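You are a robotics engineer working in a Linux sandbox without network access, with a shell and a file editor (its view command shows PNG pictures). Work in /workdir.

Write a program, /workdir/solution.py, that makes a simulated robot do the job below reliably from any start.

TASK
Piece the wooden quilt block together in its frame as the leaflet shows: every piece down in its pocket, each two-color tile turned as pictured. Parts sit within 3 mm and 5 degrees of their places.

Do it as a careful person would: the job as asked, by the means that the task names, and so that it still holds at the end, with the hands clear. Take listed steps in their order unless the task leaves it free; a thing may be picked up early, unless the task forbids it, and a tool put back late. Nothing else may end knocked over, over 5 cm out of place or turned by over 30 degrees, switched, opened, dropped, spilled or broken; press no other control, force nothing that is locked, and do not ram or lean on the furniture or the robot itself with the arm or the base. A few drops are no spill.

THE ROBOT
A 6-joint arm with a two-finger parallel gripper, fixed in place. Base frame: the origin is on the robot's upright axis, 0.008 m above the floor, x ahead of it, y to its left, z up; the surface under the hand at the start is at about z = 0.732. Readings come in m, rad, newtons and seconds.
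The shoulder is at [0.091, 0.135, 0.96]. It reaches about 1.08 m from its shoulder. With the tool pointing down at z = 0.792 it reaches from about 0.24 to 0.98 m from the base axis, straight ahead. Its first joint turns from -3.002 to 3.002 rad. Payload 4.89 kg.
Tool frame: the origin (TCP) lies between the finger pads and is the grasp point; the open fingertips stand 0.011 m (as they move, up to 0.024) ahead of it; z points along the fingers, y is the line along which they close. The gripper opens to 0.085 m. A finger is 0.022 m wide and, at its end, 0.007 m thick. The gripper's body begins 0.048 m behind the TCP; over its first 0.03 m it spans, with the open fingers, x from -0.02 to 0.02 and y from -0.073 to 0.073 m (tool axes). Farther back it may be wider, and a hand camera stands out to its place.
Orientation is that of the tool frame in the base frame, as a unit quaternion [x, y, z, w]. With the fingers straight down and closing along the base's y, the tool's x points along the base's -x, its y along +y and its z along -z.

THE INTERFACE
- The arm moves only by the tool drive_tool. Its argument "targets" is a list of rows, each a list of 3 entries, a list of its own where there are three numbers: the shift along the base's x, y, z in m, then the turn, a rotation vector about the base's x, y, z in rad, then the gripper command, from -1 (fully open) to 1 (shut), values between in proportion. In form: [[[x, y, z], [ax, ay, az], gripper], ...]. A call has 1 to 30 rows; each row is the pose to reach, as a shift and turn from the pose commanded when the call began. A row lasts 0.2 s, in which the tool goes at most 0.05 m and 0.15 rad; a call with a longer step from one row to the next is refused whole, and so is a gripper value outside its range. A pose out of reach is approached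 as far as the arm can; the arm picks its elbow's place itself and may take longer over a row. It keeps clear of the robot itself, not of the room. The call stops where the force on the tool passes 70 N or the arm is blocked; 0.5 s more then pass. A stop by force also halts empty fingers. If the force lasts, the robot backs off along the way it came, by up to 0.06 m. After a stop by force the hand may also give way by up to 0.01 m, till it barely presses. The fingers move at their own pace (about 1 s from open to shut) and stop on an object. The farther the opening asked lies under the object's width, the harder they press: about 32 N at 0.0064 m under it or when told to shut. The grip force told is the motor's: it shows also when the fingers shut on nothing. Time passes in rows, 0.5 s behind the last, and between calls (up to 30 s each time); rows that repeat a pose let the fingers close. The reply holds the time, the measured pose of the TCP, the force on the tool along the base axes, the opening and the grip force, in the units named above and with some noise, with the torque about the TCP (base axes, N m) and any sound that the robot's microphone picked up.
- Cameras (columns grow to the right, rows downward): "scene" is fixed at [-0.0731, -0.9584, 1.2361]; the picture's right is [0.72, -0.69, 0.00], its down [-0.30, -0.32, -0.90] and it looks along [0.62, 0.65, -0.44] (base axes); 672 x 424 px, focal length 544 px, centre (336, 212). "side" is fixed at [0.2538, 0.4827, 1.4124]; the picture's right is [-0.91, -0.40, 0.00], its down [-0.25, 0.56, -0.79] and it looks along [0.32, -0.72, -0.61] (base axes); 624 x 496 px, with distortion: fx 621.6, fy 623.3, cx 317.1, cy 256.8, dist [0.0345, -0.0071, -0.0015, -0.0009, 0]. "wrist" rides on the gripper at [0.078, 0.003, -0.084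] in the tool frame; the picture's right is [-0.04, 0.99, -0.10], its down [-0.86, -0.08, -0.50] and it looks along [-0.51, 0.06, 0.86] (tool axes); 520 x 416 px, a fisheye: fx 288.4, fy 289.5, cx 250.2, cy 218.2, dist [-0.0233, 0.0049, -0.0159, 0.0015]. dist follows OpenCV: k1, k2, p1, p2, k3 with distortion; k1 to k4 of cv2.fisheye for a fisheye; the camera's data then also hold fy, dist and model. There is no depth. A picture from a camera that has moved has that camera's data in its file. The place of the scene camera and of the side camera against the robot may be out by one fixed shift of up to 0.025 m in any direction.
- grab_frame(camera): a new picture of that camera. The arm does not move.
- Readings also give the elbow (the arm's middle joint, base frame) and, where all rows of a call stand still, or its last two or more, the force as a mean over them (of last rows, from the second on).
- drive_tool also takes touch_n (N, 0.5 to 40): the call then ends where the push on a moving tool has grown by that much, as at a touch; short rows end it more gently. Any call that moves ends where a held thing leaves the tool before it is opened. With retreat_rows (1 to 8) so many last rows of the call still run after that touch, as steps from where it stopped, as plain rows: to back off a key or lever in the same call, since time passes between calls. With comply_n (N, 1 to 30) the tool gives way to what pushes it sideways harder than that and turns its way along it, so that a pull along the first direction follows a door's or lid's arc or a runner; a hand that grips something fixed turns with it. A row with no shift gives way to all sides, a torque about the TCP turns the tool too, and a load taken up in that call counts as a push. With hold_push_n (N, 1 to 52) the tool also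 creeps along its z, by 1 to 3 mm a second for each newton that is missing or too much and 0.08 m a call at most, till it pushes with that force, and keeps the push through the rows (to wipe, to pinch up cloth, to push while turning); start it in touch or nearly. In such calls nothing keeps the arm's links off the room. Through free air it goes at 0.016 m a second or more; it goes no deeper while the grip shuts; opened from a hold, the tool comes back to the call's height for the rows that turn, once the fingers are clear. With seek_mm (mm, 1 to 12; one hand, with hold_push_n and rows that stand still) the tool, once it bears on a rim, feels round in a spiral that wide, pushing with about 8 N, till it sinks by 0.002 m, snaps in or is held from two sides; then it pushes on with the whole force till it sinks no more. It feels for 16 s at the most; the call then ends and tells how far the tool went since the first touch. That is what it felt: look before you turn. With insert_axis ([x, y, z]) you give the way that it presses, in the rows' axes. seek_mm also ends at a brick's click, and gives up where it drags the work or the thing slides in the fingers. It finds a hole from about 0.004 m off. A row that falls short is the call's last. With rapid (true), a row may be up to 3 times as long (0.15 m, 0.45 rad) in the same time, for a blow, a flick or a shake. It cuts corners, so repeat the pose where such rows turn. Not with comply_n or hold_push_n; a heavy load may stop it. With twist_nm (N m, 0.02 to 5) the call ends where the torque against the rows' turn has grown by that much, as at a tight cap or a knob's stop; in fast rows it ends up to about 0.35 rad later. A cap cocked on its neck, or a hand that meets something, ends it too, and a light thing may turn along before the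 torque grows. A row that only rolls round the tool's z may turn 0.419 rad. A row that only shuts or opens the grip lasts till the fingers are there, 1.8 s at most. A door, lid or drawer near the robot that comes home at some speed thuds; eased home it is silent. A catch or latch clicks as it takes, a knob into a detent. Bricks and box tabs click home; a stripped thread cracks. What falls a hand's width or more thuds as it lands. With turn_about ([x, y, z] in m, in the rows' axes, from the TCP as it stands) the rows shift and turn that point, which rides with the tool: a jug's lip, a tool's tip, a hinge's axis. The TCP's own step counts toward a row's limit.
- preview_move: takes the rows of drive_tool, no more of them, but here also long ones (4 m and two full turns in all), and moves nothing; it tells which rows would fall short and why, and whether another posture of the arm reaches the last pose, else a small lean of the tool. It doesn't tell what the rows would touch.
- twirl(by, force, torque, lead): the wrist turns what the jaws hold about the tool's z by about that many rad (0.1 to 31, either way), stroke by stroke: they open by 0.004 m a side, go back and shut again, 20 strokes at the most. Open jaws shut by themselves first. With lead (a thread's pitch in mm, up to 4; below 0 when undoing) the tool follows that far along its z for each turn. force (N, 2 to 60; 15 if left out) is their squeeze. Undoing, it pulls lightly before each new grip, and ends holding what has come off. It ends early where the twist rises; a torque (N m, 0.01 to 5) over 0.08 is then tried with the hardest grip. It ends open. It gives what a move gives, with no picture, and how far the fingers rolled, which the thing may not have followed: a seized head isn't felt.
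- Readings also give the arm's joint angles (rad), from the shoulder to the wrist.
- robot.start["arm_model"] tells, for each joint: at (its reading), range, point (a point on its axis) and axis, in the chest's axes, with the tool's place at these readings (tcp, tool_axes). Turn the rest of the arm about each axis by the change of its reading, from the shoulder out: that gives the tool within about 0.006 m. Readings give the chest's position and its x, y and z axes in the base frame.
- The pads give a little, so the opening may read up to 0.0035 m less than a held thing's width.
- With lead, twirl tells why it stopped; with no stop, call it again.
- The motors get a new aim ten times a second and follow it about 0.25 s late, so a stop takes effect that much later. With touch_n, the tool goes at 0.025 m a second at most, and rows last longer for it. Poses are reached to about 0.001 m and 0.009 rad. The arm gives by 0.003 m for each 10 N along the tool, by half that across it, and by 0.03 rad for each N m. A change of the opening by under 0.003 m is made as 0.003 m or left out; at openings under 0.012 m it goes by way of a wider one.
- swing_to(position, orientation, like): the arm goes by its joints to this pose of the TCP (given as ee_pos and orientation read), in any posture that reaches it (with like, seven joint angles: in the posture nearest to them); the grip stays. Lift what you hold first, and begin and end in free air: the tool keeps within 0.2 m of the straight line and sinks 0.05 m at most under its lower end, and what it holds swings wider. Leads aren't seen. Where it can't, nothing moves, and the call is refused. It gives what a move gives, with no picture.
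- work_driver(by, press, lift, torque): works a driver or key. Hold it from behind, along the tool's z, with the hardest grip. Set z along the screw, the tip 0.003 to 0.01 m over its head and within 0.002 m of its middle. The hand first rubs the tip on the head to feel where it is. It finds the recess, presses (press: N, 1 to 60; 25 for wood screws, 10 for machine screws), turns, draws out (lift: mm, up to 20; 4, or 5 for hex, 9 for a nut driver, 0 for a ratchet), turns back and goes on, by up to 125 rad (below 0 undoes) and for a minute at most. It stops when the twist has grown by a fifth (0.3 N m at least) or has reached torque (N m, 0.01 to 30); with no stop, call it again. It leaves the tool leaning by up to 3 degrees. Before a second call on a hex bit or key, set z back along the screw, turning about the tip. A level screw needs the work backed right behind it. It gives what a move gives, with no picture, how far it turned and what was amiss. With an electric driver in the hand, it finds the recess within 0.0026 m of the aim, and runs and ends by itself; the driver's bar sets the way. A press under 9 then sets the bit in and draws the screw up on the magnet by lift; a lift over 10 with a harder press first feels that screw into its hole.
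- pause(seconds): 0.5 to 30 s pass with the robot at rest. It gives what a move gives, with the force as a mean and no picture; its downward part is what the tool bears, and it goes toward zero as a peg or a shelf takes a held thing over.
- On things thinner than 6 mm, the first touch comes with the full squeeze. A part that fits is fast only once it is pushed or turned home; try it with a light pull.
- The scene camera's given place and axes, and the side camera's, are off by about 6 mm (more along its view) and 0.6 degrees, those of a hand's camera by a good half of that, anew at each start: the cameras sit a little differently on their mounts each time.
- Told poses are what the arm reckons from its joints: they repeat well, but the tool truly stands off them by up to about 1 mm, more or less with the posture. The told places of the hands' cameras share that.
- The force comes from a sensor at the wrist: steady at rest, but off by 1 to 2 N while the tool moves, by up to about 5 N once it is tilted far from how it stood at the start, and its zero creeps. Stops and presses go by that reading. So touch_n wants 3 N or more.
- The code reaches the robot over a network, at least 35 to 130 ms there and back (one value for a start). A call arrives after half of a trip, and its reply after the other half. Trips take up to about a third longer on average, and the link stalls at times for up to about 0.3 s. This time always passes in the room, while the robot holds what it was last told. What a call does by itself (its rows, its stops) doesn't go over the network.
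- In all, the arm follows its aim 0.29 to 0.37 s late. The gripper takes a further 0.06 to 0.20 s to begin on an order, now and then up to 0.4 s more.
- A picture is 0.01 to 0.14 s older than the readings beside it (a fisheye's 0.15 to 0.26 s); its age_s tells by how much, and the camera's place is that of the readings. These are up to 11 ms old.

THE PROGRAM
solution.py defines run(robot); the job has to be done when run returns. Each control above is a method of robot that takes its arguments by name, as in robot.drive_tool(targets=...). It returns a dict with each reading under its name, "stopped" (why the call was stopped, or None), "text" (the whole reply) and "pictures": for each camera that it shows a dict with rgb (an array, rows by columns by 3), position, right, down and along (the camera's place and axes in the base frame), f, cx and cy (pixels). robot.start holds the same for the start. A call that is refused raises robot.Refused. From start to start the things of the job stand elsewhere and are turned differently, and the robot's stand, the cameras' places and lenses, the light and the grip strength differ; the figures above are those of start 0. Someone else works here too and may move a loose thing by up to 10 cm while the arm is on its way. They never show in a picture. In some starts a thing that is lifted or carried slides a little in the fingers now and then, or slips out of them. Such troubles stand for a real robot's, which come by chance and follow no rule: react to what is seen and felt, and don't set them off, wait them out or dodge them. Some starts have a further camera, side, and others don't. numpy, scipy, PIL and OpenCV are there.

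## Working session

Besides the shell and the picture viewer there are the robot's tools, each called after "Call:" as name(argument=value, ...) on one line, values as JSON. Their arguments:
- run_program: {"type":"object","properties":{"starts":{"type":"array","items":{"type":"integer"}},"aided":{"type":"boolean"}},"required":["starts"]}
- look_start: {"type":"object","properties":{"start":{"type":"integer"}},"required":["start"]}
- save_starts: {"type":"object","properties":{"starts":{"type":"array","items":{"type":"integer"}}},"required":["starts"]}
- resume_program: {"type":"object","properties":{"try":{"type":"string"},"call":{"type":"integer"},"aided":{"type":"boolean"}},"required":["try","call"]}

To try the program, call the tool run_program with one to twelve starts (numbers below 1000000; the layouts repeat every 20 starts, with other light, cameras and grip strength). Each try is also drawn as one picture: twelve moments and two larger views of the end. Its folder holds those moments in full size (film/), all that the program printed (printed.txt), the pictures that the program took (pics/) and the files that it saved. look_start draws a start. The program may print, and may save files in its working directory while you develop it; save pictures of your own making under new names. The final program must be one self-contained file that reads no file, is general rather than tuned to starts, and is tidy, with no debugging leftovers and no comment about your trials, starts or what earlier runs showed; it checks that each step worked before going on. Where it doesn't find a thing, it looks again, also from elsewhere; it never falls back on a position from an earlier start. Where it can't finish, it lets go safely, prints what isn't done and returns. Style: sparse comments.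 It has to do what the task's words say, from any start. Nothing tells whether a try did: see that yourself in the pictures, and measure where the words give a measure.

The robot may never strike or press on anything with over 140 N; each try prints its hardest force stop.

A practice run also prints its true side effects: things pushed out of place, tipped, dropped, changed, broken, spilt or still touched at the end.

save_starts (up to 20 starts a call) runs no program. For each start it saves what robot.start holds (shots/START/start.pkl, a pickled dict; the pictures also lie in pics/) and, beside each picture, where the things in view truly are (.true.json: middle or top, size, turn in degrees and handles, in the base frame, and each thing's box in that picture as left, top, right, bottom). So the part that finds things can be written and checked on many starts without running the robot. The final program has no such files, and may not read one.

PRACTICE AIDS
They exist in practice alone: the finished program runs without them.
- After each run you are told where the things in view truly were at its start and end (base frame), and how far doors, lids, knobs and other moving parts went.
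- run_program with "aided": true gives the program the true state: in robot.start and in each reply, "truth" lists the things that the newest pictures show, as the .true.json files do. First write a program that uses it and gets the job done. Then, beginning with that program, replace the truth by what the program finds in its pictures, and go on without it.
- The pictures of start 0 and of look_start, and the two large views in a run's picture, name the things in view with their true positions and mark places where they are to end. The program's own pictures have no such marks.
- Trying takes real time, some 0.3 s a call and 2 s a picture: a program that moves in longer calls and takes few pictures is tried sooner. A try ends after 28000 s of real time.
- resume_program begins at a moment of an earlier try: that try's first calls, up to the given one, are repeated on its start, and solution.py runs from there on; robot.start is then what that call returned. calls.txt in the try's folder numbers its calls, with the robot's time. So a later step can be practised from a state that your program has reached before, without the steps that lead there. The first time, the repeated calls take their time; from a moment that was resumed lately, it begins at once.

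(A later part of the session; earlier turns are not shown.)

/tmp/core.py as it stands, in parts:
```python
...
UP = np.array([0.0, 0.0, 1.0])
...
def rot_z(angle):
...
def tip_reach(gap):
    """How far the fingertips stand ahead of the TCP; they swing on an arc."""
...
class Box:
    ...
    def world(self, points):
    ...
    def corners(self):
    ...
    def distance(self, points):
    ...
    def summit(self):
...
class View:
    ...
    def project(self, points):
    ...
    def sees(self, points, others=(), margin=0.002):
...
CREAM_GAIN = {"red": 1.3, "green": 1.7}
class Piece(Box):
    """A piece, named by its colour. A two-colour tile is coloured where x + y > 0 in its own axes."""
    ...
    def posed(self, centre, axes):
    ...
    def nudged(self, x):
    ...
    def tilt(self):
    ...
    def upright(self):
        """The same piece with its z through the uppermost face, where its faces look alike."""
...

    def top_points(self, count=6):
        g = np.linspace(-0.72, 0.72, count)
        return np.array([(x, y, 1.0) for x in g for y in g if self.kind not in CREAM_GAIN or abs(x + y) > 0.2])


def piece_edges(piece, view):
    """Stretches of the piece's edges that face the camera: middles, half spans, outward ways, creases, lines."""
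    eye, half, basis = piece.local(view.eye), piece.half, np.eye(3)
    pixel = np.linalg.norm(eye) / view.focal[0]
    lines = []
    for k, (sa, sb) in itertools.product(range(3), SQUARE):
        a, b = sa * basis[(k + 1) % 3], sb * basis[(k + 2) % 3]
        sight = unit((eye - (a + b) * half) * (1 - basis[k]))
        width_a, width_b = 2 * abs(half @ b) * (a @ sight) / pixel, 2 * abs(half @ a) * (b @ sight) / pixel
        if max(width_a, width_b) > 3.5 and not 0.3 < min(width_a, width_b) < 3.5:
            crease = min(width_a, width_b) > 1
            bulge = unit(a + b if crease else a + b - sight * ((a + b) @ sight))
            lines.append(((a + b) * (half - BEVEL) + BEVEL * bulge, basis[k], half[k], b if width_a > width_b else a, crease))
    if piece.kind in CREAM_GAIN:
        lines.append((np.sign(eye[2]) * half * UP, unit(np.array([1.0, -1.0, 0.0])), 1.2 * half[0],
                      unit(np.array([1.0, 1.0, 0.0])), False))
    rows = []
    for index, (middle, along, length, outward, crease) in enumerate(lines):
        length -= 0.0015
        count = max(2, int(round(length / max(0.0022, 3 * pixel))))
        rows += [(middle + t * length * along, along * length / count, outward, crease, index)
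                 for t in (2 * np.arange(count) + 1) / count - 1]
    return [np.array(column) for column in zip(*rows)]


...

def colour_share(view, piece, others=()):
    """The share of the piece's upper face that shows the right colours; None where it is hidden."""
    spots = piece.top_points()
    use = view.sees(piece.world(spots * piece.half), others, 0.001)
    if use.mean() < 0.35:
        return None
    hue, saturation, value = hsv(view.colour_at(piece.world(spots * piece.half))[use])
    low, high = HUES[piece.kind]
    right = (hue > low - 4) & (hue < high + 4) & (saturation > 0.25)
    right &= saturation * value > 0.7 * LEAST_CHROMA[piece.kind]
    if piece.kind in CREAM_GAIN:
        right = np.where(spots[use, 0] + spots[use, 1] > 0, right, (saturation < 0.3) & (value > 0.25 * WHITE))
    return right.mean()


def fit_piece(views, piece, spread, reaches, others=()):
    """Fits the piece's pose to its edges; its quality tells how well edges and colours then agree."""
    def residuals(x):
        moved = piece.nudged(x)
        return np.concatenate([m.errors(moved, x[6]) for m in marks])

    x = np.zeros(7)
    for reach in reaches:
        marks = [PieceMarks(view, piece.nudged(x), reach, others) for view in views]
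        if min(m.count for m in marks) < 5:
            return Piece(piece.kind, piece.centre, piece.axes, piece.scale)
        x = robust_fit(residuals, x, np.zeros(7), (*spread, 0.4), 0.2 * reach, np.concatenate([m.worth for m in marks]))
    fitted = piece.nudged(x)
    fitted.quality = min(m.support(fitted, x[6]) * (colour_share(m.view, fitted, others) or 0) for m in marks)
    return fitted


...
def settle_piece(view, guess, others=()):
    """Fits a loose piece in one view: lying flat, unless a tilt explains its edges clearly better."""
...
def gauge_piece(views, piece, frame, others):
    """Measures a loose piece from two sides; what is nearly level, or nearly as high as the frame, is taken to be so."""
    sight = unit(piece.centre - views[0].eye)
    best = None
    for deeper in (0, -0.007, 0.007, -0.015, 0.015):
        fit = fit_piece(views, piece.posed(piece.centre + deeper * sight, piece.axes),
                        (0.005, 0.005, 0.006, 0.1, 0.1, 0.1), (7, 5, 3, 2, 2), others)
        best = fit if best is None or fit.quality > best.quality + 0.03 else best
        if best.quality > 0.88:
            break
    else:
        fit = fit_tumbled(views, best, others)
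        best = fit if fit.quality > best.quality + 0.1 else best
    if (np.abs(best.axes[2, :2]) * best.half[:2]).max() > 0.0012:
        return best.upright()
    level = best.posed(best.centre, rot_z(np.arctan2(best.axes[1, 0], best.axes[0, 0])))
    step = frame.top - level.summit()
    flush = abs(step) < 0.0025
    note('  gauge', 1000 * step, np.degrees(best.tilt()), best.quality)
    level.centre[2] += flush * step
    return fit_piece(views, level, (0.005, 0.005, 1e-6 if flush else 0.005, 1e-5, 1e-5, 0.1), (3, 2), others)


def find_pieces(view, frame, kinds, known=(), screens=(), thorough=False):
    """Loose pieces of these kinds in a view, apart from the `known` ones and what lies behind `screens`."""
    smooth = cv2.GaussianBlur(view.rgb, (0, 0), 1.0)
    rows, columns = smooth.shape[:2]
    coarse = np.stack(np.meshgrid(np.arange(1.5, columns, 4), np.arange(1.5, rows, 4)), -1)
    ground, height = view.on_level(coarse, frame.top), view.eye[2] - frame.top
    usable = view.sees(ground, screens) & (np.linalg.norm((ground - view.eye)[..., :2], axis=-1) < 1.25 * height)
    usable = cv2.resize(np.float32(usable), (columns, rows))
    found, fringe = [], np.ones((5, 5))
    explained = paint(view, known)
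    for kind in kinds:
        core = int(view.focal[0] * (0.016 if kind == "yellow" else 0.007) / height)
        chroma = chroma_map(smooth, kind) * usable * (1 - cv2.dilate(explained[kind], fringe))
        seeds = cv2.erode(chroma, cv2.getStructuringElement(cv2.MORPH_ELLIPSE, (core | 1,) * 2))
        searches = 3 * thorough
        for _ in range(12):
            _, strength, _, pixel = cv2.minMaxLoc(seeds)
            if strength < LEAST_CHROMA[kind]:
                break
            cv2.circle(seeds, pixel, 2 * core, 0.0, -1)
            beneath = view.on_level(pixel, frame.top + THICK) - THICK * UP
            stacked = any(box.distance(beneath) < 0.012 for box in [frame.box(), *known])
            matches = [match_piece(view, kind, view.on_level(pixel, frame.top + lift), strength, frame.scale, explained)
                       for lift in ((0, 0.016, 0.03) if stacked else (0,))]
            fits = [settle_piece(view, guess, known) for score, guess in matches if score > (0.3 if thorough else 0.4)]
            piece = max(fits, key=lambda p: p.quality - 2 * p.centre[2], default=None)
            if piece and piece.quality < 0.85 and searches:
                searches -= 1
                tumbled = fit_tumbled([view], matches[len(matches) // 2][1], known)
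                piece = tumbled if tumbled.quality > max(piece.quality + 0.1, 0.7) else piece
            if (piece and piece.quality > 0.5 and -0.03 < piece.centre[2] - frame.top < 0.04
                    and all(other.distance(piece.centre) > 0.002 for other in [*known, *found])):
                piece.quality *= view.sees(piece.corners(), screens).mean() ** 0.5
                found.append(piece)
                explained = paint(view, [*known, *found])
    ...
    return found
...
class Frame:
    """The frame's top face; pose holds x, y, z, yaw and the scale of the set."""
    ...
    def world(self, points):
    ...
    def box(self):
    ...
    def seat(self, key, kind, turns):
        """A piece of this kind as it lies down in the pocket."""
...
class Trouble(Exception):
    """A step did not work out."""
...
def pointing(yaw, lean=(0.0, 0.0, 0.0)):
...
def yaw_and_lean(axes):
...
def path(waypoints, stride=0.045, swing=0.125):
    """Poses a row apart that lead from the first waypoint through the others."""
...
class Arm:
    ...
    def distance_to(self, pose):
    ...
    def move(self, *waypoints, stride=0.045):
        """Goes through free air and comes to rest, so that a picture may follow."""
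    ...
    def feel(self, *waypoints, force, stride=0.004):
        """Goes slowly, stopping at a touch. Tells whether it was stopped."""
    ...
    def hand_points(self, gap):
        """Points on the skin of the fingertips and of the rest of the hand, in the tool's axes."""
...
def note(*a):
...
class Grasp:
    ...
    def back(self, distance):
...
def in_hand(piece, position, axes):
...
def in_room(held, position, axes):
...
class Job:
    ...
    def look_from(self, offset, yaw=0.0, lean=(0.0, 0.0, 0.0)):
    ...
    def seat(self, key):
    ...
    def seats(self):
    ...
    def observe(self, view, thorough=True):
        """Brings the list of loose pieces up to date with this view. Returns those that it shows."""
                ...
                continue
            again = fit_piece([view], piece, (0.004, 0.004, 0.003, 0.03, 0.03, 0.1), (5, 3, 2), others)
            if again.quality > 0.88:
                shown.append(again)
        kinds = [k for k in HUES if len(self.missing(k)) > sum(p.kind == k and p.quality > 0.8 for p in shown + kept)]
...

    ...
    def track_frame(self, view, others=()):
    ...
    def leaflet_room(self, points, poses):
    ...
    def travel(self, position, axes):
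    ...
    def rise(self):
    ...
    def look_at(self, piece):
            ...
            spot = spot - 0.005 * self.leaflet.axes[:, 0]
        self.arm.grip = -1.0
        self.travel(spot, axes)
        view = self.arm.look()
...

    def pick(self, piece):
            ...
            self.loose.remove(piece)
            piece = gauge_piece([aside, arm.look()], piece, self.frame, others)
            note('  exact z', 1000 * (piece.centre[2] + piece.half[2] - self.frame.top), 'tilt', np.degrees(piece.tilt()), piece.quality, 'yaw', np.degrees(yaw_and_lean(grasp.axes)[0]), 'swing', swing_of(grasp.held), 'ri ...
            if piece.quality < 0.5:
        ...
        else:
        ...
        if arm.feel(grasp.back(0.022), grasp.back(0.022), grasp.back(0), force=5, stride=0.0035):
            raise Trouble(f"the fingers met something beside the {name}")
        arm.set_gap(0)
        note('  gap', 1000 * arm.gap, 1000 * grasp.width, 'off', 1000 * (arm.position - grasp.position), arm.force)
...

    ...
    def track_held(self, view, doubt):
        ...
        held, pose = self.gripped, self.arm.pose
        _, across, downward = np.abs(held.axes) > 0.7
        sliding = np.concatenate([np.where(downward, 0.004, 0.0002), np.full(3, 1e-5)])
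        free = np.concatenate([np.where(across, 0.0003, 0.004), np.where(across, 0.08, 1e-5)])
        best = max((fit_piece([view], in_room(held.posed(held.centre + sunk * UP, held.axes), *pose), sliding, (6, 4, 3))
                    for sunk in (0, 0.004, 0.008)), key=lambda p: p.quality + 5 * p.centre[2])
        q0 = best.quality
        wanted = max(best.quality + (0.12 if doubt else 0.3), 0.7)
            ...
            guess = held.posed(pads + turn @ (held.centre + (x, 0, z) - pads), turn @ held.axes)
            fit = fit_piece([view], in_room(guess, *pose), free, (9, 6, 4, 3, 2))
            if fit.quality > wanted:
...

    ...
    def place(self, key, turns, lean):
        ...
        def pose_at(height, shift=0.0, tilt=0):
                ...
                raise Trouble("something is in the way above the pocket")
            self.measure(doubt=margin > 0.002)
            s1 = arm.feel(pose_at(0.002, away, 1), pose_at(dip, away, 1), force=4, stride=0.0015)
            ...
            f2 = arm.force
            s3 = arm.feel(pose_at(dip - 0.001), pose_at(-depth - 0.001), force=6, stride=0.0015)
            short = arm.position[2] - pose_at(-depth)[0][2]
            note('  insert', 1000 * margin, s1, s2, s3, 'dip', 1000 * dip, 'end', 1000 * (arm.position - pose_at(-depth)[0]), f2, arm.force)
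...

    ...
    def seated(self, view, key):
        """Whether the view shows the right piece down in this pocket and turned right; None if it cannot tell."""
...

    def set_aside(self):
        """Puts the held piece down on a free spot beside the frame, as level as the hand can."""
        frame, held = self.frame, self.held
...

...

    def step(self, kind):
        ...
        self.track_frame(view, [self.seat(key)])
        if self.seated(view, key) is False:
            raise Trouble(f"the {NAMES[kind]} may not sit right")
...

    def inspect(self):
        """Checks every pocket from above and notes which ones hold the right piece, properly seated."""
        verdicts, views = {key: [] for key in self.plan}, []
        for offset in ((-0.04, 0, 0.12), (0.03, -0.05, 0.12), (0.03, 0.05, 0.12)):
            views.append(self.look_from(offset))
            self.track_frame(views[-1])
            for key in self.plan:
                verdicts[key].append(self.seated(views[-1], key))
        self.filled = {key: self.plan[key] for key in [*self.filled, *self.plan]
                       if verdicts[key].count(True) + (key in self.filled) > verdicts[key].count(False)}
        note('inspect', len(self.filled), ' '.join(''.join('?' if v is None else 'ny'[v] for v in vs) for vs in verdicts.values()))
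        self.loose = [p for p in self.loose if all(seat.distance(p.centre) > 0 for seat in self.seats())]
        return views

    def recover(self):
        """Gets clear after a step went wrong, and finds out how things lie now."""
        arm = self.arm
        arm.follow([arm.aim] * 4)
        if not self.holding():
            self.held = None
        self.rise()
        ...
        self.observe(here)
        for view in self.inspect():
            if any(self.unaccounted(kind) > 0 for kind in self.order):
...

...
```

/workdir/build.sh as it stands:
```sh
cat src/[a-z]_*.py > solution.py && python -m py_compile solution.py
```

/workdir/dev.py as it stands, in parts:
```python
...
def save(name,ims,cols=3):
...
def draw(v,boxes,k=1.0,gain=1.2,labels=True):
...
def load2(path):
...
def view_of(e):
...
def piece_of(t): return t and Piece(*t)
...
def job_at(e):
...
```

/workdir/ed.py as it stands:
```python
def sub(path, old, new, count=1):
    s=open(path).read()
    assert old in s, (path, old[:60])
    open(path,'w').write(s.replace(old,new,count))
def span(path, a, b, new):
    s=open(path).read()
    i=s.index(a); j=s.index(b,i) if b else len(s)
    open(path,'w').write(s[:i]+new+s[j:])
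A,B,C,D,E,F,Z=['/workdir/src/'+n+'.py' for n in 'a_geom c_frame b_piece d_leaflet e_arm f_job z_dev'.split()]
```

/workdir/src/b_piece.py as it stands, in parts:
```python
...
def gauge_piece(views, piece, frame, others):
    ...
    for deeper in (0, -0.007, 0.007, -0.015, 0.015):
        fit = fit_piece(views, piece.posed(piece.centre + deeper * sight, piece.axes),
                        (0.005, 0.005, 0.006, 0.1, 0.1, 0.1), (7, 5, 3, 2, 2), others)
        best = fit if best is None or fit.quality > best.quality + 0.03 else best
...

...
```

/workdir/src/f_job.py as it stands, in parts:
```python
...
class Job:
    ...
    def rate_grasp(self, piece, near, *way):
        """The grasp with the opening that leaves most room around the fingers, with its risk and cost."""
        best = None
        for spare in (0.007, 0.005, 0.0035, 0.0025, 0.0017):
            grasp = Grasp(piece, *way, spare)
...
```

View /tmp/a.png

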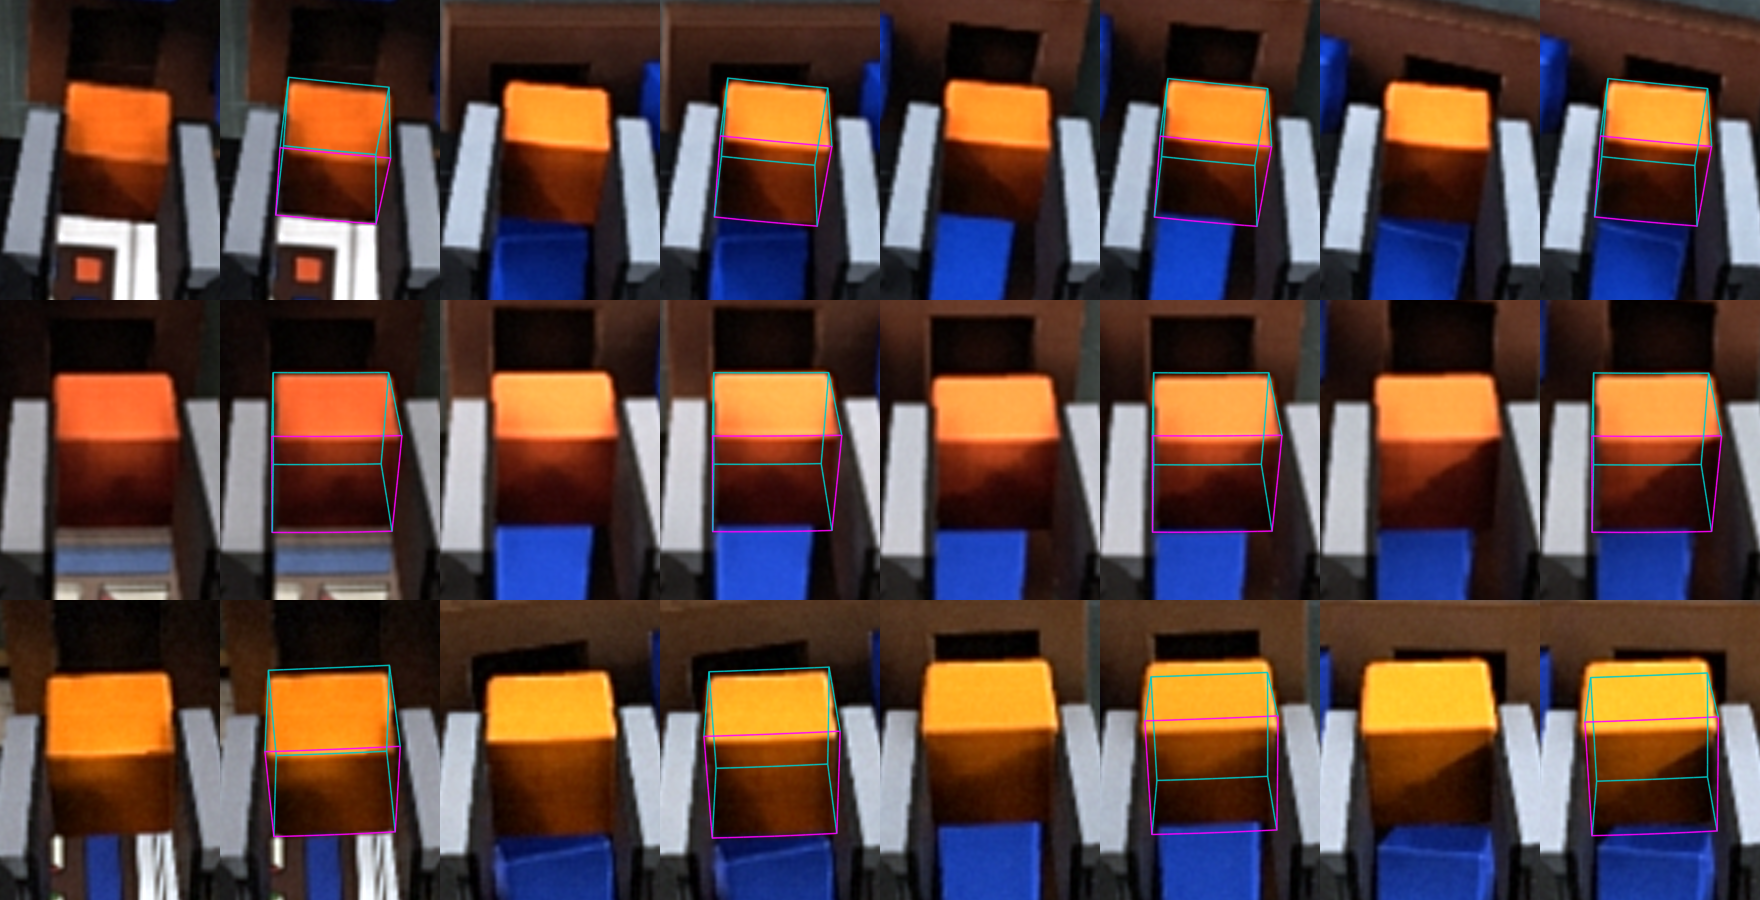

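```bash
cd /workdir && cat > t12.py <<'EOF'
from dev import *
ims=[]
def crop(v,ps,c,k=5,h=130):
    im=draw(v,ps,k,1.4,False); raw=draw(v,[],k,1.4); c=np.int32(v.project(c)*k)
    c=np.clip(c,h,[520*k-h,416*k-h])
    return np.hstack([a[c[1]-h:c[1]+h,c[0]-110:c[0]+110] for a in (raw,im)])
for s,idx in ((4,(100,101,102,103)),(10,(103,106,107,108))):
    L,C=load2(f'runs/007_start{s}')
    for i in idx:
        e=L[i]; j=job_at(e); v=view_of(e); j.frame=Frame(L[min(i+1,len(L)-1)]['frame']); p=j.seat((-2,2))
        ims.append(crop(v,[p],p.centre))
L,C=load2('runs/007_start10')
for i in (97,98):
    e=L[i]; j=job_at(e); v=view_of(e)
    p=Piece('orange',[.543,-.2,.765],rot_z(np.radians(105)),j.frame.scale)
    ims.append(crop(v,[p],p.centre))
    ims.append(crop(v,[piece_of(q) for q in L[98]['loose']],p.centre))
save('/tmp/a.png',ims,4)
EOF
python t12.py; grep "(-2, 2)" runs/007_start4/notes.txt | tail -4;  grep "(-2, 2)" runs/007_start10/notes.txt | head -6
```

```text
 595 c328 v100   seated (-2, 2) [-0.07 -0.03 -1.7 ] -1.46 1.00 1.00
 597 c330 v101   seated (-2, 2) [ 0.07 -0.03  1.64] 2.02 1.00 0.54
 599 c332 v102   seated (-2, 2) [-0.54  -0.118  0.946] 2.63 1.00 0.92
 601 c334 v103   seated (-2, 2) [-0.34 -0.1   4.09] 6.23 1.00 1.00
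 589 c318 v98 place (-2, 2) 1 0.00 0.69
 622 c335 v103   seated (-2, 2) [ 0.13 -0.07  4.18] 4.97 1.00 1.00
 630 c342 v106   seated (-2, 2) [ 0.21 -0.    3.53] 6.37 1.00 1.00
 653 c360 v113   seated (-2, 2) [ 0.27 -0.01  3.2 ] 6.09 1.00 1.00
 683 c382 v121   seated (-2, 2) [0.22 0.01 3.88] 6.82 1.00 1.00
 717 c407 v130   seated (-2, 2) [ 0.23 -0.    3.45] 5.92 1.00 1.00
```

View /tmp/a.png

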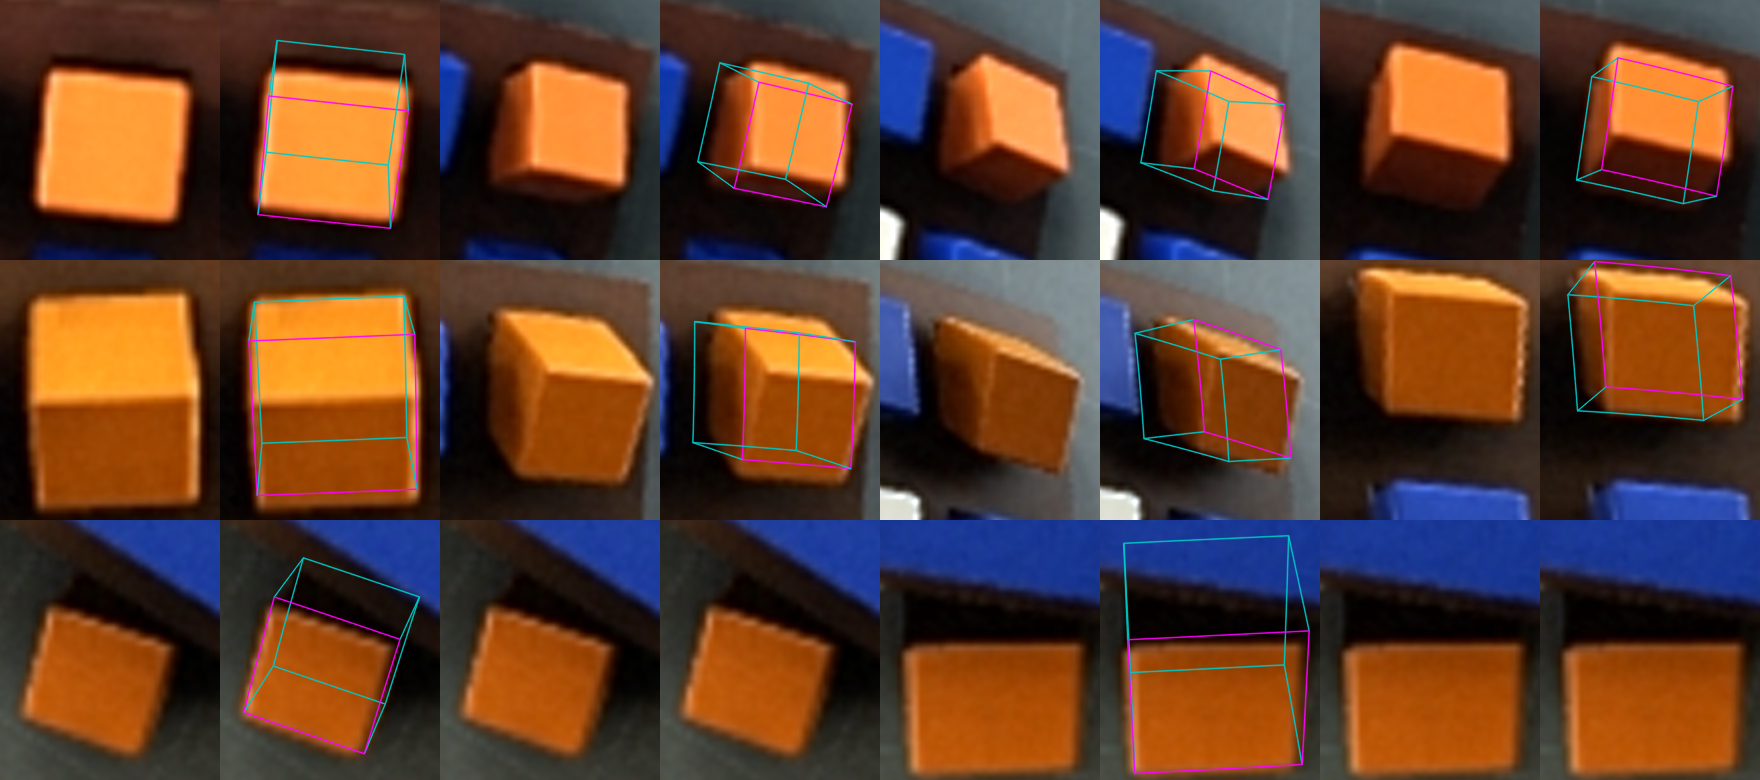

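```bash
cd /workdir && awk '/may not sit right/{f=1} f' runs/007_start10/notes.txt | grep -v "seated\|  frame \|refind\|inspect" | cut -c1-170 | sed 's/the force on the tool changed.*got//' | head -48; grep -h "insert" runs/007_*/notes.txt | awk '{print $5,$6,$7,$8}' | sort | uniq -c; grep -B3 -A12 TROUBLE runs/007_start6/notes.txt | grep -v seated | cut -c1-170
```

```text
 622 c335 v103 TROUBLE the corner block may not sit right
 637 c348 v109 pick orange [0.498 0.055 0.77 ] [-5.11 -0.45 11.29] 0.92
 641 c351 v110   exact z 16.31 tilt 14.44 0.96 yaw 1.68 swing 0.00 risk 0.25 cost 0.43
 645 c352 v110     stop: stopped in row 13: the force on the tool changed by as much as was asked; the commanded pose now lies on the row's line, as far along as the tool
 645 c352 v110 TROUBLE the fingers met something beside the corner block
 660 c366 v116 pick orange [0.493 0.055 0.781] [-0.283 -0.017 -0.42 ] 1.00
 664 c369 v117   exact z 16.09 tilt 19.64 1.00 yaw 1.60 swing 0.17 risk 0.68 cost 0.74
 670 c373 v118   exact z 15.70 tilt 24.66 1.00 yaw 2.09 swing -0.17 risk 1.19 cost 2.02
 674 c374 v118     stop: stopped in row 14: the force on the tool changed by as much as was asked; the commanded pose now lies on the row's line, as far along as the tool
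 674 c374 v118 TROUBLE the fingers met something beside the corner block
 690 c388 v124 pick orange [0.494 0.055 0.781] [-0.184  0.461 -0.502] 1.00
 694 c391 v125   exact z 16.01 tilt 24.78 0.88 yaw 1.32 swing -0.17 risk 2.00 cost 3.19
 701 c395 v126   exact z 16.53 tilt 26.89 1.00 yaw 1.06 swing 0.17 risk 0.74 cost 2.49
 708 c399 v127   exact z 15.74 tilt 24.54 1.00 yaw 1.90 swing -0.17 risk 1.61 cost 2.87
 709 c400 v127 TROUBLE the corner block offers no clear grasp
 723 c413 v133 pick orange [0.494 0.055 0.781] [ 0.016  0.345 -0.736] 0.96
 728 c416 v134   exact z 15.17 tilt 27.14 0.96 yaw 0.89 swing 0.17 risk 0.68 cost 2.43
 731 c417 v134     stop: stopped in row 13: the force on the tool changed by as much as was asked; the commanded pose now lies on the row's line, as far along as the tool
 731 c417 v134 TROUBLE the fingers met something beside the corner block
 746 c431 v140 pick orange [0.494 0.055 0.78 ] [-0.024  0.471 -0.421] 0.96
 751 c434 v141   exact z 16.36 tilt 26.67 0.96 yaw 0.96 swing 0.60 risk 1.70 cost 3.75
 758 c438 v142   exact z 16.58 tilt 24.98 0.96 yaw 1.08 swing -0.17 risk 1.58 cost 2.84
 761 c439 v142     stop: stopped in row 13: the force on the tool changed by as much as was asked; the commanded pose now lies on the row's line, as far along as the tool
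 761 c439 v142 TROUBLE the fingers met something beside the corner block
 777 c453 v148 pick orange [0.494 0.055 0.782] [ 0.108  0.012 -0.865] 1.00
 781 c456 v149   exact z 16.11 tilt 26.72 1.00 yaw 1.33 swing 0.60 risk 1.81 cost 3.88
 786 c458 v149   gap 21.30 21.14 off [0.043 0.226 1.224] [-0.6  0.3  3. ]
 786 c458 v149 set aside [0.532 0.134 0.79 ] 1.02
 794 c461 v149     stop: stopped in row 9: the force on the tool changed by as much as was asked; the commanded pose now lies on the row's line, as far along as the tool 
 800 c465 v150 pick orange [0.543 0.135 0.767] [-1.35  0.25 -2.87] 0.96
 805 c468 v151   gauge -0.68 2.32 0.92
 805 c468 v151   exact z 0.00 tilt 0.00 0.96 yaw -0.55 swing 0.00 risk 0.00 cost 0.04
 810 c470 v151   gap 21.30 21.14 off [-0.066 -0.09  -0.245] [-0.4 -0.4 -0.1]
 810 c470 v151 place (-2, 2) 0 0.00 0.64
 813 c472 v152   held [-0.025 -0.058 -0.301] -0.00 0.72 0.72
 816 c474 v153   held [-0.038 -0.121 -0.136] 0.00 0.64 0.64
 824 c477 v153   insert 1.30 False False False dip -2.47 end [0.373 0.414 0.373] [-1.7  0.3  0.2] [-1.6  0.3  5.1]
 837 c487 v157 END 17 real 1015.16 cpu 54.00
     71 1.30 False False False
     32 1.30 False False True
      1 1.30 True False True
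      1 1.80 False False False
 468 c246 v77   gap 20.40 20.41 off [-0.123 -0.186  0.102] [-1.4  1.3  1.7]
 468 c246 v77 place (2, 0) 1 4.00 83.14
 470 c247 v77     stop: stopped in row 9: the held thing left the tool; the commanded pose is now the measured one [] [0.5, -0.3, 0.3]
 470 c247 v77 TROUBLE the piece slipped out of the fingers
 479 c253 v79 refind 0.98 [ 0.461 -0.305  0.773 -0.119  1.021]
 482 c255 v80   frame [ 0.033 -0.243 -0.099] 0.98
```

```bash
cd /workdir && cat > t13.py <<'EOF'
from dev import *
# tight-fit quality of seated pieces: true seated vs model raised on one edge vs real tilted
def tight(j,v,key,wanted):
    others=[j.seat(k) for k in j.filled if k!=key]+[j.frame.box()]
    if v.sees(wanted.corners()[1::2],others).mean()<0.7: return None
    return fit_piece([v],wanted,(0.0005,0.0005,0.0004,0.003,0.003,0.02),(3,2,2),others).quality
rng=np.random.default_rng(0)
pos={};neg={}
for s in (2,4,6,8,9,10):
    L,C=load2(f'runs/007_start{s}')
    rows={};nrows={}; ways={}
    for i in range(len(L)-3,len(L)):
        e=L[i]; j=job_at(e); v=view_of(e); j.track_frame(v)
        for key in j.plan:
            w=j.seat(key); rows.setdefault(key,[]).append(tight(j,v,key,w))
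            a,sg=ways.setdefault(key,(rng.integers(2),rng.choice([-1,1])))
            x=np.zeros(6); x[2]=0.0035; x[a]=sg*0.001; x[4-a]=(-1 if a==0 else 1)*sg*np.arcsin(0.0035/w.half[a])
            nrows.setdefault(key,[]).append(tight(j,v,key,w.nudged(x)))
    for key in rows:
        k=j.plan[key][0]
        if s==4 and key==(-2,2): print('REAL NEG',rows[key]); continue
        pos.setdefault(k[0],[]).append([q for q in rows[key] if q is not None]); neg.setdefault(k[0],[]).append([q for q in nrows[key] if q is not None])
for k in pos:
    print(k,'n',np.bincount([len(q) for q in pos[k]]),'pos mean',np.sort([np.mean(q) for q in pos[k] if q])[:6].round(2),'min',np.sort([np.min(q) for q in pos[k] if q])[:6].round(2))
    print('   neg mean',np.sort([np.mean(q) for q in neg[k] if q])[::-1][:6].round(2),'min',np.sort([np.min(q) for q in neg[k] if q])[::-1][:6].round(2))
for s,idx in ((4,(100,)),(10,(103,106,107,108)),(8,(115,118,119,120))):
    L,C=load2(f'runs/007_start{s}')
    for i in idx:
        e=L[i]; j=job_at(e); v=view_of(e); j.track_frame(v,[j.seat((-2,2))]); print(s,i,tight(j,v,(-2,2),j.seat((-2,2))))
EOF
python t13.py
```

```text
REAL NEG [np.float64(0.5), np.float64(0.1111111119389534), np.float64(0.4583333432674408)]
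r n [ 0  0  1 23] pos mean [0.87 0.89 0.93 0.93 0.93 0.94] min [0.7  0.8  0.83 0.9  0.9  0.9 ]
   neg mean [0.89 0.83 0.83 0.82 0.81 0.78] min [0.78 0.75 0.72 0.71 0.68 0.68]
g n [ 0  0  0 24] pos mean [0.86 0.89 0.9  0.91 0.92 0.93] min [0.8  0.8  0.8  0.83 0.83 0.83]
   neg mean [0.85 0.84 0.82 0.81 0.8  0.8 ] min [0.77 0.75 0.72 0.72 0.72 0.7 ]
y n [0 0 0 6] pos mean [0.96 0.96 0.96 1.   1.   1.  ] min [0.88 0.88 0.88 1.   1.   1.  ]
   neg mean [0.82 0.76 0.75 0.72 0.72 0.67] min [0.73 0.68 0.61 0.59 0.57 0.51]
o n [ 0  5 10  8] pos mean [0.76 0.79 0.81 0.83 0.83 0.83] min [0.67 0.75 0.75 0.75 0.75 0.75]
   neg mean [1.   0.9  0.9  0.86 0.83 0.8 ] min [1.   0.9  0.83 0.8  0.8  0.67]
b n [ 0  3  9 12] pos mean [0.73 0.77 0.77 0.81 0.85 0.9 ] min [0.6  0.6  0.62 0.7  0.8  0.8 ]
   neg mean [0.92 0.9  0.87 0.86 0.86 0.8 ] min [0.88 0.83 0.83 0.78 0.77 0.75]
4 100 1.0
10 103 0.800000011920929
10 106 0.3888889253139496
10 107 None
10 108 None
8 115 0.7999999788072374
8 118 0.6111111044883728
8 119 0.5416666865348816
8 120 0.25
```

```bash
cd /workdir && cat > /tmp/e.py <<'EOF'
from ed import *
span(C,'    def top_points(self','def piece_edges','''    def face_points(self, face=UP):
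        """Spots on the face that looks this way in the piece's axes, as shares of its half size."""
        g = np.linspace(-0.72, 0.72, 6)
        spots = [face + a * np.roll(face, 1) + b * np.roll(face, 2) for a in g for b in g]
        return np.array([spot for spot in spots if self.kind not in CREAM_GAIN or abs(spot[0] + spot[1]) > 0.2])


''')
sub(C,'''def colour_share(view, piece, others=()):
    """The share of the piece's upper face that shows the right colours; None where it is hidden."""
    spots = piece.top_points()''','''def colour_share(view, piece, others=(), face=UP):
    """The share of a face of the piece that shows the right colours; None where it is hidden."""
    spots = piece.face_points(face)''')
sub(C,'def fit_piece(views, piece, spread, reaches, others=()):','def fit_piece(views, piece, spread, reaches, others=(), face=UP):')
sub(C,'colour_share(m.view, fitted, others) or 0','colour_share(m.view, fitted, others, face) or 0')
sub(F,'piece.top_points()','piece.face_points()')
EOF
PYTHONPATH=/workdir python /tmp/e.py; cat > t14.py <<'EOF'
from dev import *
R={}
for s in (2,4,6,8,9,10):
    L,C=load2(f'runs/007_start{s}')
    for i,e in enumerate(L):
        if not e['held']: continue
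        j=job_at(e); v=view_of(e); held=j.gripped; pose=j.arm.pose
        ahead, across, downward = np.abs(held.axes) > 0.7
        sliding = np.concatenate([np.where(downward, 0.004, 0.0002), np.full(3, 1e-5)])
        face=np.round(held.axes[0])
        row=[]
        for f in (UP,face):
            fits=[fit_piece([v], in_room(held.posed(held.centre + sunk * UP, held.axes), *pose), sliding, (6, 4, 3),(),f) for sunk in (0,.008)]
            dz=1000*(in_hand(fits[1],*pose).centre-held.centre)[2]
            row+= [fits[0].quality, colour_share(v,fits[0],(),f) or 0, fits[1].quality*(dz>4)]
        R.setdefault(held.kind[0],[]).append(row+[1000*(in_hand(fits[0],*pose).centre-held.centre)[2]])
for k,r in R.items():
    print(k,len(r),'top q,share,wrong | side q,share,wrong | dz'); print(np.percentile(r,[0,10,50,90,100],axis=0).round(2))
EOF
python t14.py
```

```text
y 12 top q,share,wrong | side q,share,wrong | dz
[[ 0.98  1.    0.18  0.98  1.    0.09 -0.89]
 [ 0.99  1.    0.29  0.99  1.    0.13 -0.83]
 [ 1.    1.    0.35  1.    1.    0.19 -0.08]
 [ 1.    1.    0.54  1.    1.    0.28  0.18]
 [ 1.    1.    0.56  1.    1.    0.36  0.52]]
g 48 top q,share,wrong | side q,share,wrong | dz
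[[ 0.68  0.83  0.    0.03  0.03  0.   -1.2 ]
 [ 0.84  1.    0.19  0.81  1.    0.09 -0.58]
 [ 0.95  1.    0.29  0.95  1.    0.19 -0.15]
 [ 1.    1.    0.37  1.    1.    0.26  0.39]
 [ 1.    1.    1.    1.    1.    1.    5.65]]
r 50 top q,share,wrong | side q,share,wrong | dz
[[ 0.54  0.8   0.    0.    0.    0.   -0.86]
 [ 0.81  0.97  0.    0.8   1.    0.   -0.66]
 [ 0.95  1.    0.27  0.95  1.    0.18 -0.09]
 [ 1.    1.    0.34  1.    1.    0.26  1.35]
 [ 1.    1.    0.95  1.    1.    0.95  4.76]]
b 48 top q,share,wrong | side q,share,wrong | dz
[[ 0.6   0.83  0.    0.6   1.    0.   -1.16]
 [ 0.76  0.83  0.    0.77  1.    0.   -0.77]
 [ 0.83  0.93  0.    0.97  1.    0.   -0.05]
 [ 0.94  1.    0.71  1.    1.    0.78  2.05]
 [ 0.99  1.    0.97  1.    1.    1.    7.35]]
o 77 top q,share,wrong | side q,share,wrong | dz
[[ 0.19  0.19  0.    0.5   1.    0.   -0.89]
 [ 0.29  0.29  0.19  1.    1.    0.09 -0.51]
 [ 0.44  0.47  0.37  1.    1.    0.22  0.18]
 [ 0.79  0.81  0.5   1.    1.    0.37  1.19]
 [ 0.92  0.92  0.6   1.    1.    0.73  2.84]]
```

```bash
cd /workdir && cat > /tmp/e.py <<'EOF'
from ed import *
span(C,"    if (np.abs(best.axes[2, :2]) * best.half[:2]).max() > 0.0012:","def find_pieces",'''    best = best.upright()
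    level = best.posed(best.centre, rot_z(np.arctan2(best.axes[1, 0], best.axes[0, 0])))
    level = fit_piece(views, level, (0.005, 0.005, 0.005, 1e-5, 1e-5, 0.1), (5, 3, 2), others)
    step = frame.top - level.summit()
    if abs(step) < 0.0025:
        level.centre[2] += step
        level = fit_piece(views, level, (0.005, 0.005, 1e-6, 1e-5, 1e-5, 0.1), (3, 2), others)
    note('  gauge', 1000 * step, np.degrees(best.tilt()), best.quality, level.quality)
    slant = (np.abs(best.axes[2, :2]) * best.half[:2]).max()
    return level if slant < 0.0012 or level.quality > best.quality + 0.02 else best


''')
sub(C,"settle_piece(view, guess, known)","settle_piece(view, guess, solids)")
sub(C,"matches[len(matches) // 2][1], known)","matches[len(matches) // 2][1], solids)")
sub(C,"for box in [frame.box(), *known])","for box in solids)")
sub(C,"    found, fringe = [], np.ones((5, 5))","    found, solids, fringe = [], [frame.box(), *known], np.ones((5, 5))")
sub(F,"(5, 3, 2), others)\n            if again","(5, 3, 2),\n                              others + [self.frame.box()])\n            if again")
sub(F,"self.frame, others)\n            note('  exact","self.frame, others + [self.frame.box()])\n            note('  exact")
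sub(F,'''            raise Trouble(f"the fingers met something beside the {name}")
''','''            if arm.distance_to(grasp.back(0)) > 0.0035:
                raise Trouble(f"the fingers met something beside the {name}")
            arm.move((arm.position - 0.0015 * arm.axes[:, 2], grasp.axes))
''')
sub(F,'''        best = max((fit_piece([view], in_room(held.posed(held.centre + sunk * UP, held.axes), *pose), sliding, (6, 4, 3))
                    for sunk in (0, 0.004, 0.008)), key=lambda p: p.quality + 5 * p.centre[2])
''','''        # A block's top lies in the hand's shadow, so its colour is read on the side toward the camera.
        face = np.sign(held.axes[0]) * ahead if held.kind == "orange" else UP
        guesses = [in_room(held.posed(held.centre + sunk * UP, held.axes), *pose) for sunk in (0, 0.004, 0.008)]
        best = max((fit_piece([view], guess, sliding, (6, 4, 3), face=face) for guess in guesses),
                   key=lambda p: p.quality + 5 * p.centre[2])
''')
sub(F,"_, across, downward = np.abs(held.axes) > 0.7","ahead, across, downward = np.eye(3)[np.abs(held.axes).argmax(1)]")
sub(F,"free, (9, 6, 4, 3, 2))","free, (9, 6, 4, 3, 2), face=face)")
sub(F,"doubt=margin > 0.002","doubt=margin > 0.0015")
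sub(F,'''            s3 = arm.feel(pose_at(dip - 0.001), pose_at(-depth - 0.001), force=6, stride=0.0015)
''','''            sunk = max(self.held.centre[2] - self.gripped.centre[2], 0)
            s3 = arm.feel(pose_at(dip - 0.001), pose_at(-depth - sunk - 0.0025), force=5, stride=0.0015)
''')
sub(F,'''    def set_aside(self):
''','''    def press(self, key):
        """Presses lightly on the piece in a pocket with shut fingers. Tells whether it is all the way down."""
        arm, seat = self.arm, self.seat(key)
        top = seat.world(seat.half * UP)
        tips, body = arm.hand_points(0)
        yaws = sorted((0, np.pi / 2, -np.pi / 2), key=lambda yaw: abs(yaw - yaw_and_lean(arm.axes)[0]))
        for lean, yaw in itertools.product(np.radians((0, 4, 8, 12, 16)), yaws):
            axes = self.frame.axes @ pointing(yaw, (0, -lean, 0))
            position = np.append((top - tip_reach(0) * axes[:, 2])[:2], top[2] - (tips @ axes[2]).min())
            if self.leaflet_room(body, [(position, axes)]) > 0.004:
                break
        above, near, beyond = ((position - back * axes[:, 2], axes) for back in (0.04, 0.011, -0.005))
        arm.grip = 1.0
        self.travel(*above)
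        touched = arm.feel(near, near, *path([near, beyond], 0.0015), force=4)
        proud = arm.position[2] - position[2]
        note('  press', key, touched, 1000 * proud, np.degrees(lean), np.degrees(yaw))
        self.rise()
        return touched and proud < 0.0025

    def set_aside(self):
''')
sub(F,"if self.seated(view, key) is False:","if self.seated(view, key) is False or not self.press(key):")
span(F,"    def inspect(self):","    def recover",'''    def inspect(self):
        """Checks every pocket from above, and by touch where that is news, for the right piece lying all the way down."""
        verdicts, views = {key: [] for key in self.plan}, []
        self.arm.grip = -1.0
        for offset in ((-0.04, 0, 0.12), (0.03, -0.05, 0.12), (0.03, 0.05, 0.12)):
            views.append(self.look_from(offset))
            self.track_frame(views[-1])
            for key in self.plan:
                verdicts[key].append(self.seated(views[-1], key))
        for key, votes in verdicts.items():
            if votes.count(True) + (key in self.filled) <= votes.count(False):
                self.filled.pop(key, None)
            elif key not in self.filled and self.press(key):
                self.filled[key] = self.plan[key]
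        self.arm.grip = -1.0
        note('inspect', len(self.filled), ' '.join(''.join('?' if v is None else 'ny'[v] for v in vs) for vs in verdicts.values()))
        self.loose = [p for p in self.loose if all(seat.distance(p.centre) > 0 for seat in self.seats())]
        return views

''')
sub(F,'''                self.arm.grip = -1.0
                self.inspect()''','''                self.inspect()''')
EOF
PYTHONPATH=/workdir python /tmp/e.py && sh build.sh && cat > t15.py <<'EOF'
from dev import *
# gauge on all logged picks vs truth
import sys
for run in sys.argv[1:]:
    L,C=load2('runs/'+run); out=[]
    for line in open(f'runs/{run}/notes.txt'):
        if ' pick ' in line: a=int(line.split()[2][1:]); kind=line.split()[4]
        if 'exact z' in line:
            i=int(line.split()[2][1:]); e=L[i]; j=job_at(L[a]); va,vb=view_of(L[a]),view_of(e)
            tip=e['hand'][0]+0.08*e['hand'][1][:,2]
            j.loose=[p for p in j.loose if not(p.kind==kind and p.distance(tip)<0.02)]
            sh=[p for p in j.observe(va) if p.kind==kind]
            if not sh: print('  none',i); continue
            p=min(sh,key=lambda p:p.distance(tip))
            g=gauge_piece([va,vb],p,j.frame,[q for q in j.loose+j.seats() if q is not p and q.distance(p.centre)<.12]+[j.frame.box()])
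            ts=[t for t in e['truth'] if t['name'].startswith(kind) and np.linalg.norm(t['centre']-g.centre)<.015]
            if ts: out.append((i,kind[0],1000*np.linalg.norm((g.centre-ts[0]['centre'])[:2]),1000*(g.centre-ts[0]['centre'])[2],np.degrees(g.tilt())-ts[0]['tilt'],g.quality))
    a=np.array([o[2:] for o in out]); print(run,len(a),np.median(a,0).round(2),[tuple(map(fmt,o)) for o in out if o[2]>1.8 or abs(o[3])>1.8 or abs(o[4])>3 or o[5]<.75])
EOF
python t15.py 007_start10 007_start2 007_start4 & python t15.py 007_start6 007_start8 007_start9; wait
```

```text
007_start6 15 [ 1.03 -0.37  0.    0.88] [('62', 'b', '2.05', '-0.36', '0.00', '0.88'), ('104', 'o', '1.85', '-0.30', '0.00', '0.88')]
007_start8 16 [ 0.52 -0.38  0.    1.  ] []
007_start9 16 [ 0.52 -0.51  0.    0.97] []
007_start10 26 [1.43 0.17 0.   0.98] [('110', 'o', '1.63', '0.18', '-8.35', '1.00'), ('117', 'o', '1.66', '0.21', '-10.49', '0.94'), ('118', 'o', '1.52', '-1.22', '-6.68', '0.95'), ('126', 'o', '1.60', '0.63', '-9.86', '1.00'), ('134', 'o', '1.50', '-0.77', '-9.11', '1.00'), ('141', 'o', '1.51', '-0.95', '-12.51', '0.94'), ('149', 'o', '1.59', '-1.91', '-14.07', '0.94')]
007_start2 17 [ 0.37 -0.86  0.    0.94] []
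007_start4 15 [0.41 0.05 0.   0.96] []
```

```bash
cd /workdir && cat > /tmp/e.py <<'EOF'
from ed import *
sub(C,'''    best = None
    for deeper''','''    spread = (0.005, 0.005, 0.006, *[0.4 if piece.summit() > frame.top + 0.008 else 0.1] * 3)
    best = None
    for deeper''')
sub(C,'''piece.axes),
                        (0.005, 0.005, 0.006, 0.1, 0.1, 0.1), (7, 5, 3, 2, 2), others)''','''piece.axes), spread, (7, 5, 3, 2, 2), others)''')
EOF
PYTHONPATH=/workdir python /tmp/e.py && sh build.sh && python t15.py 007_start10
```

```text
007_start10 26 [1.41 0.17 0.   1.  ] [('141', 'o', '1.51', '-0.02', '-3.80', '1.00')]
```

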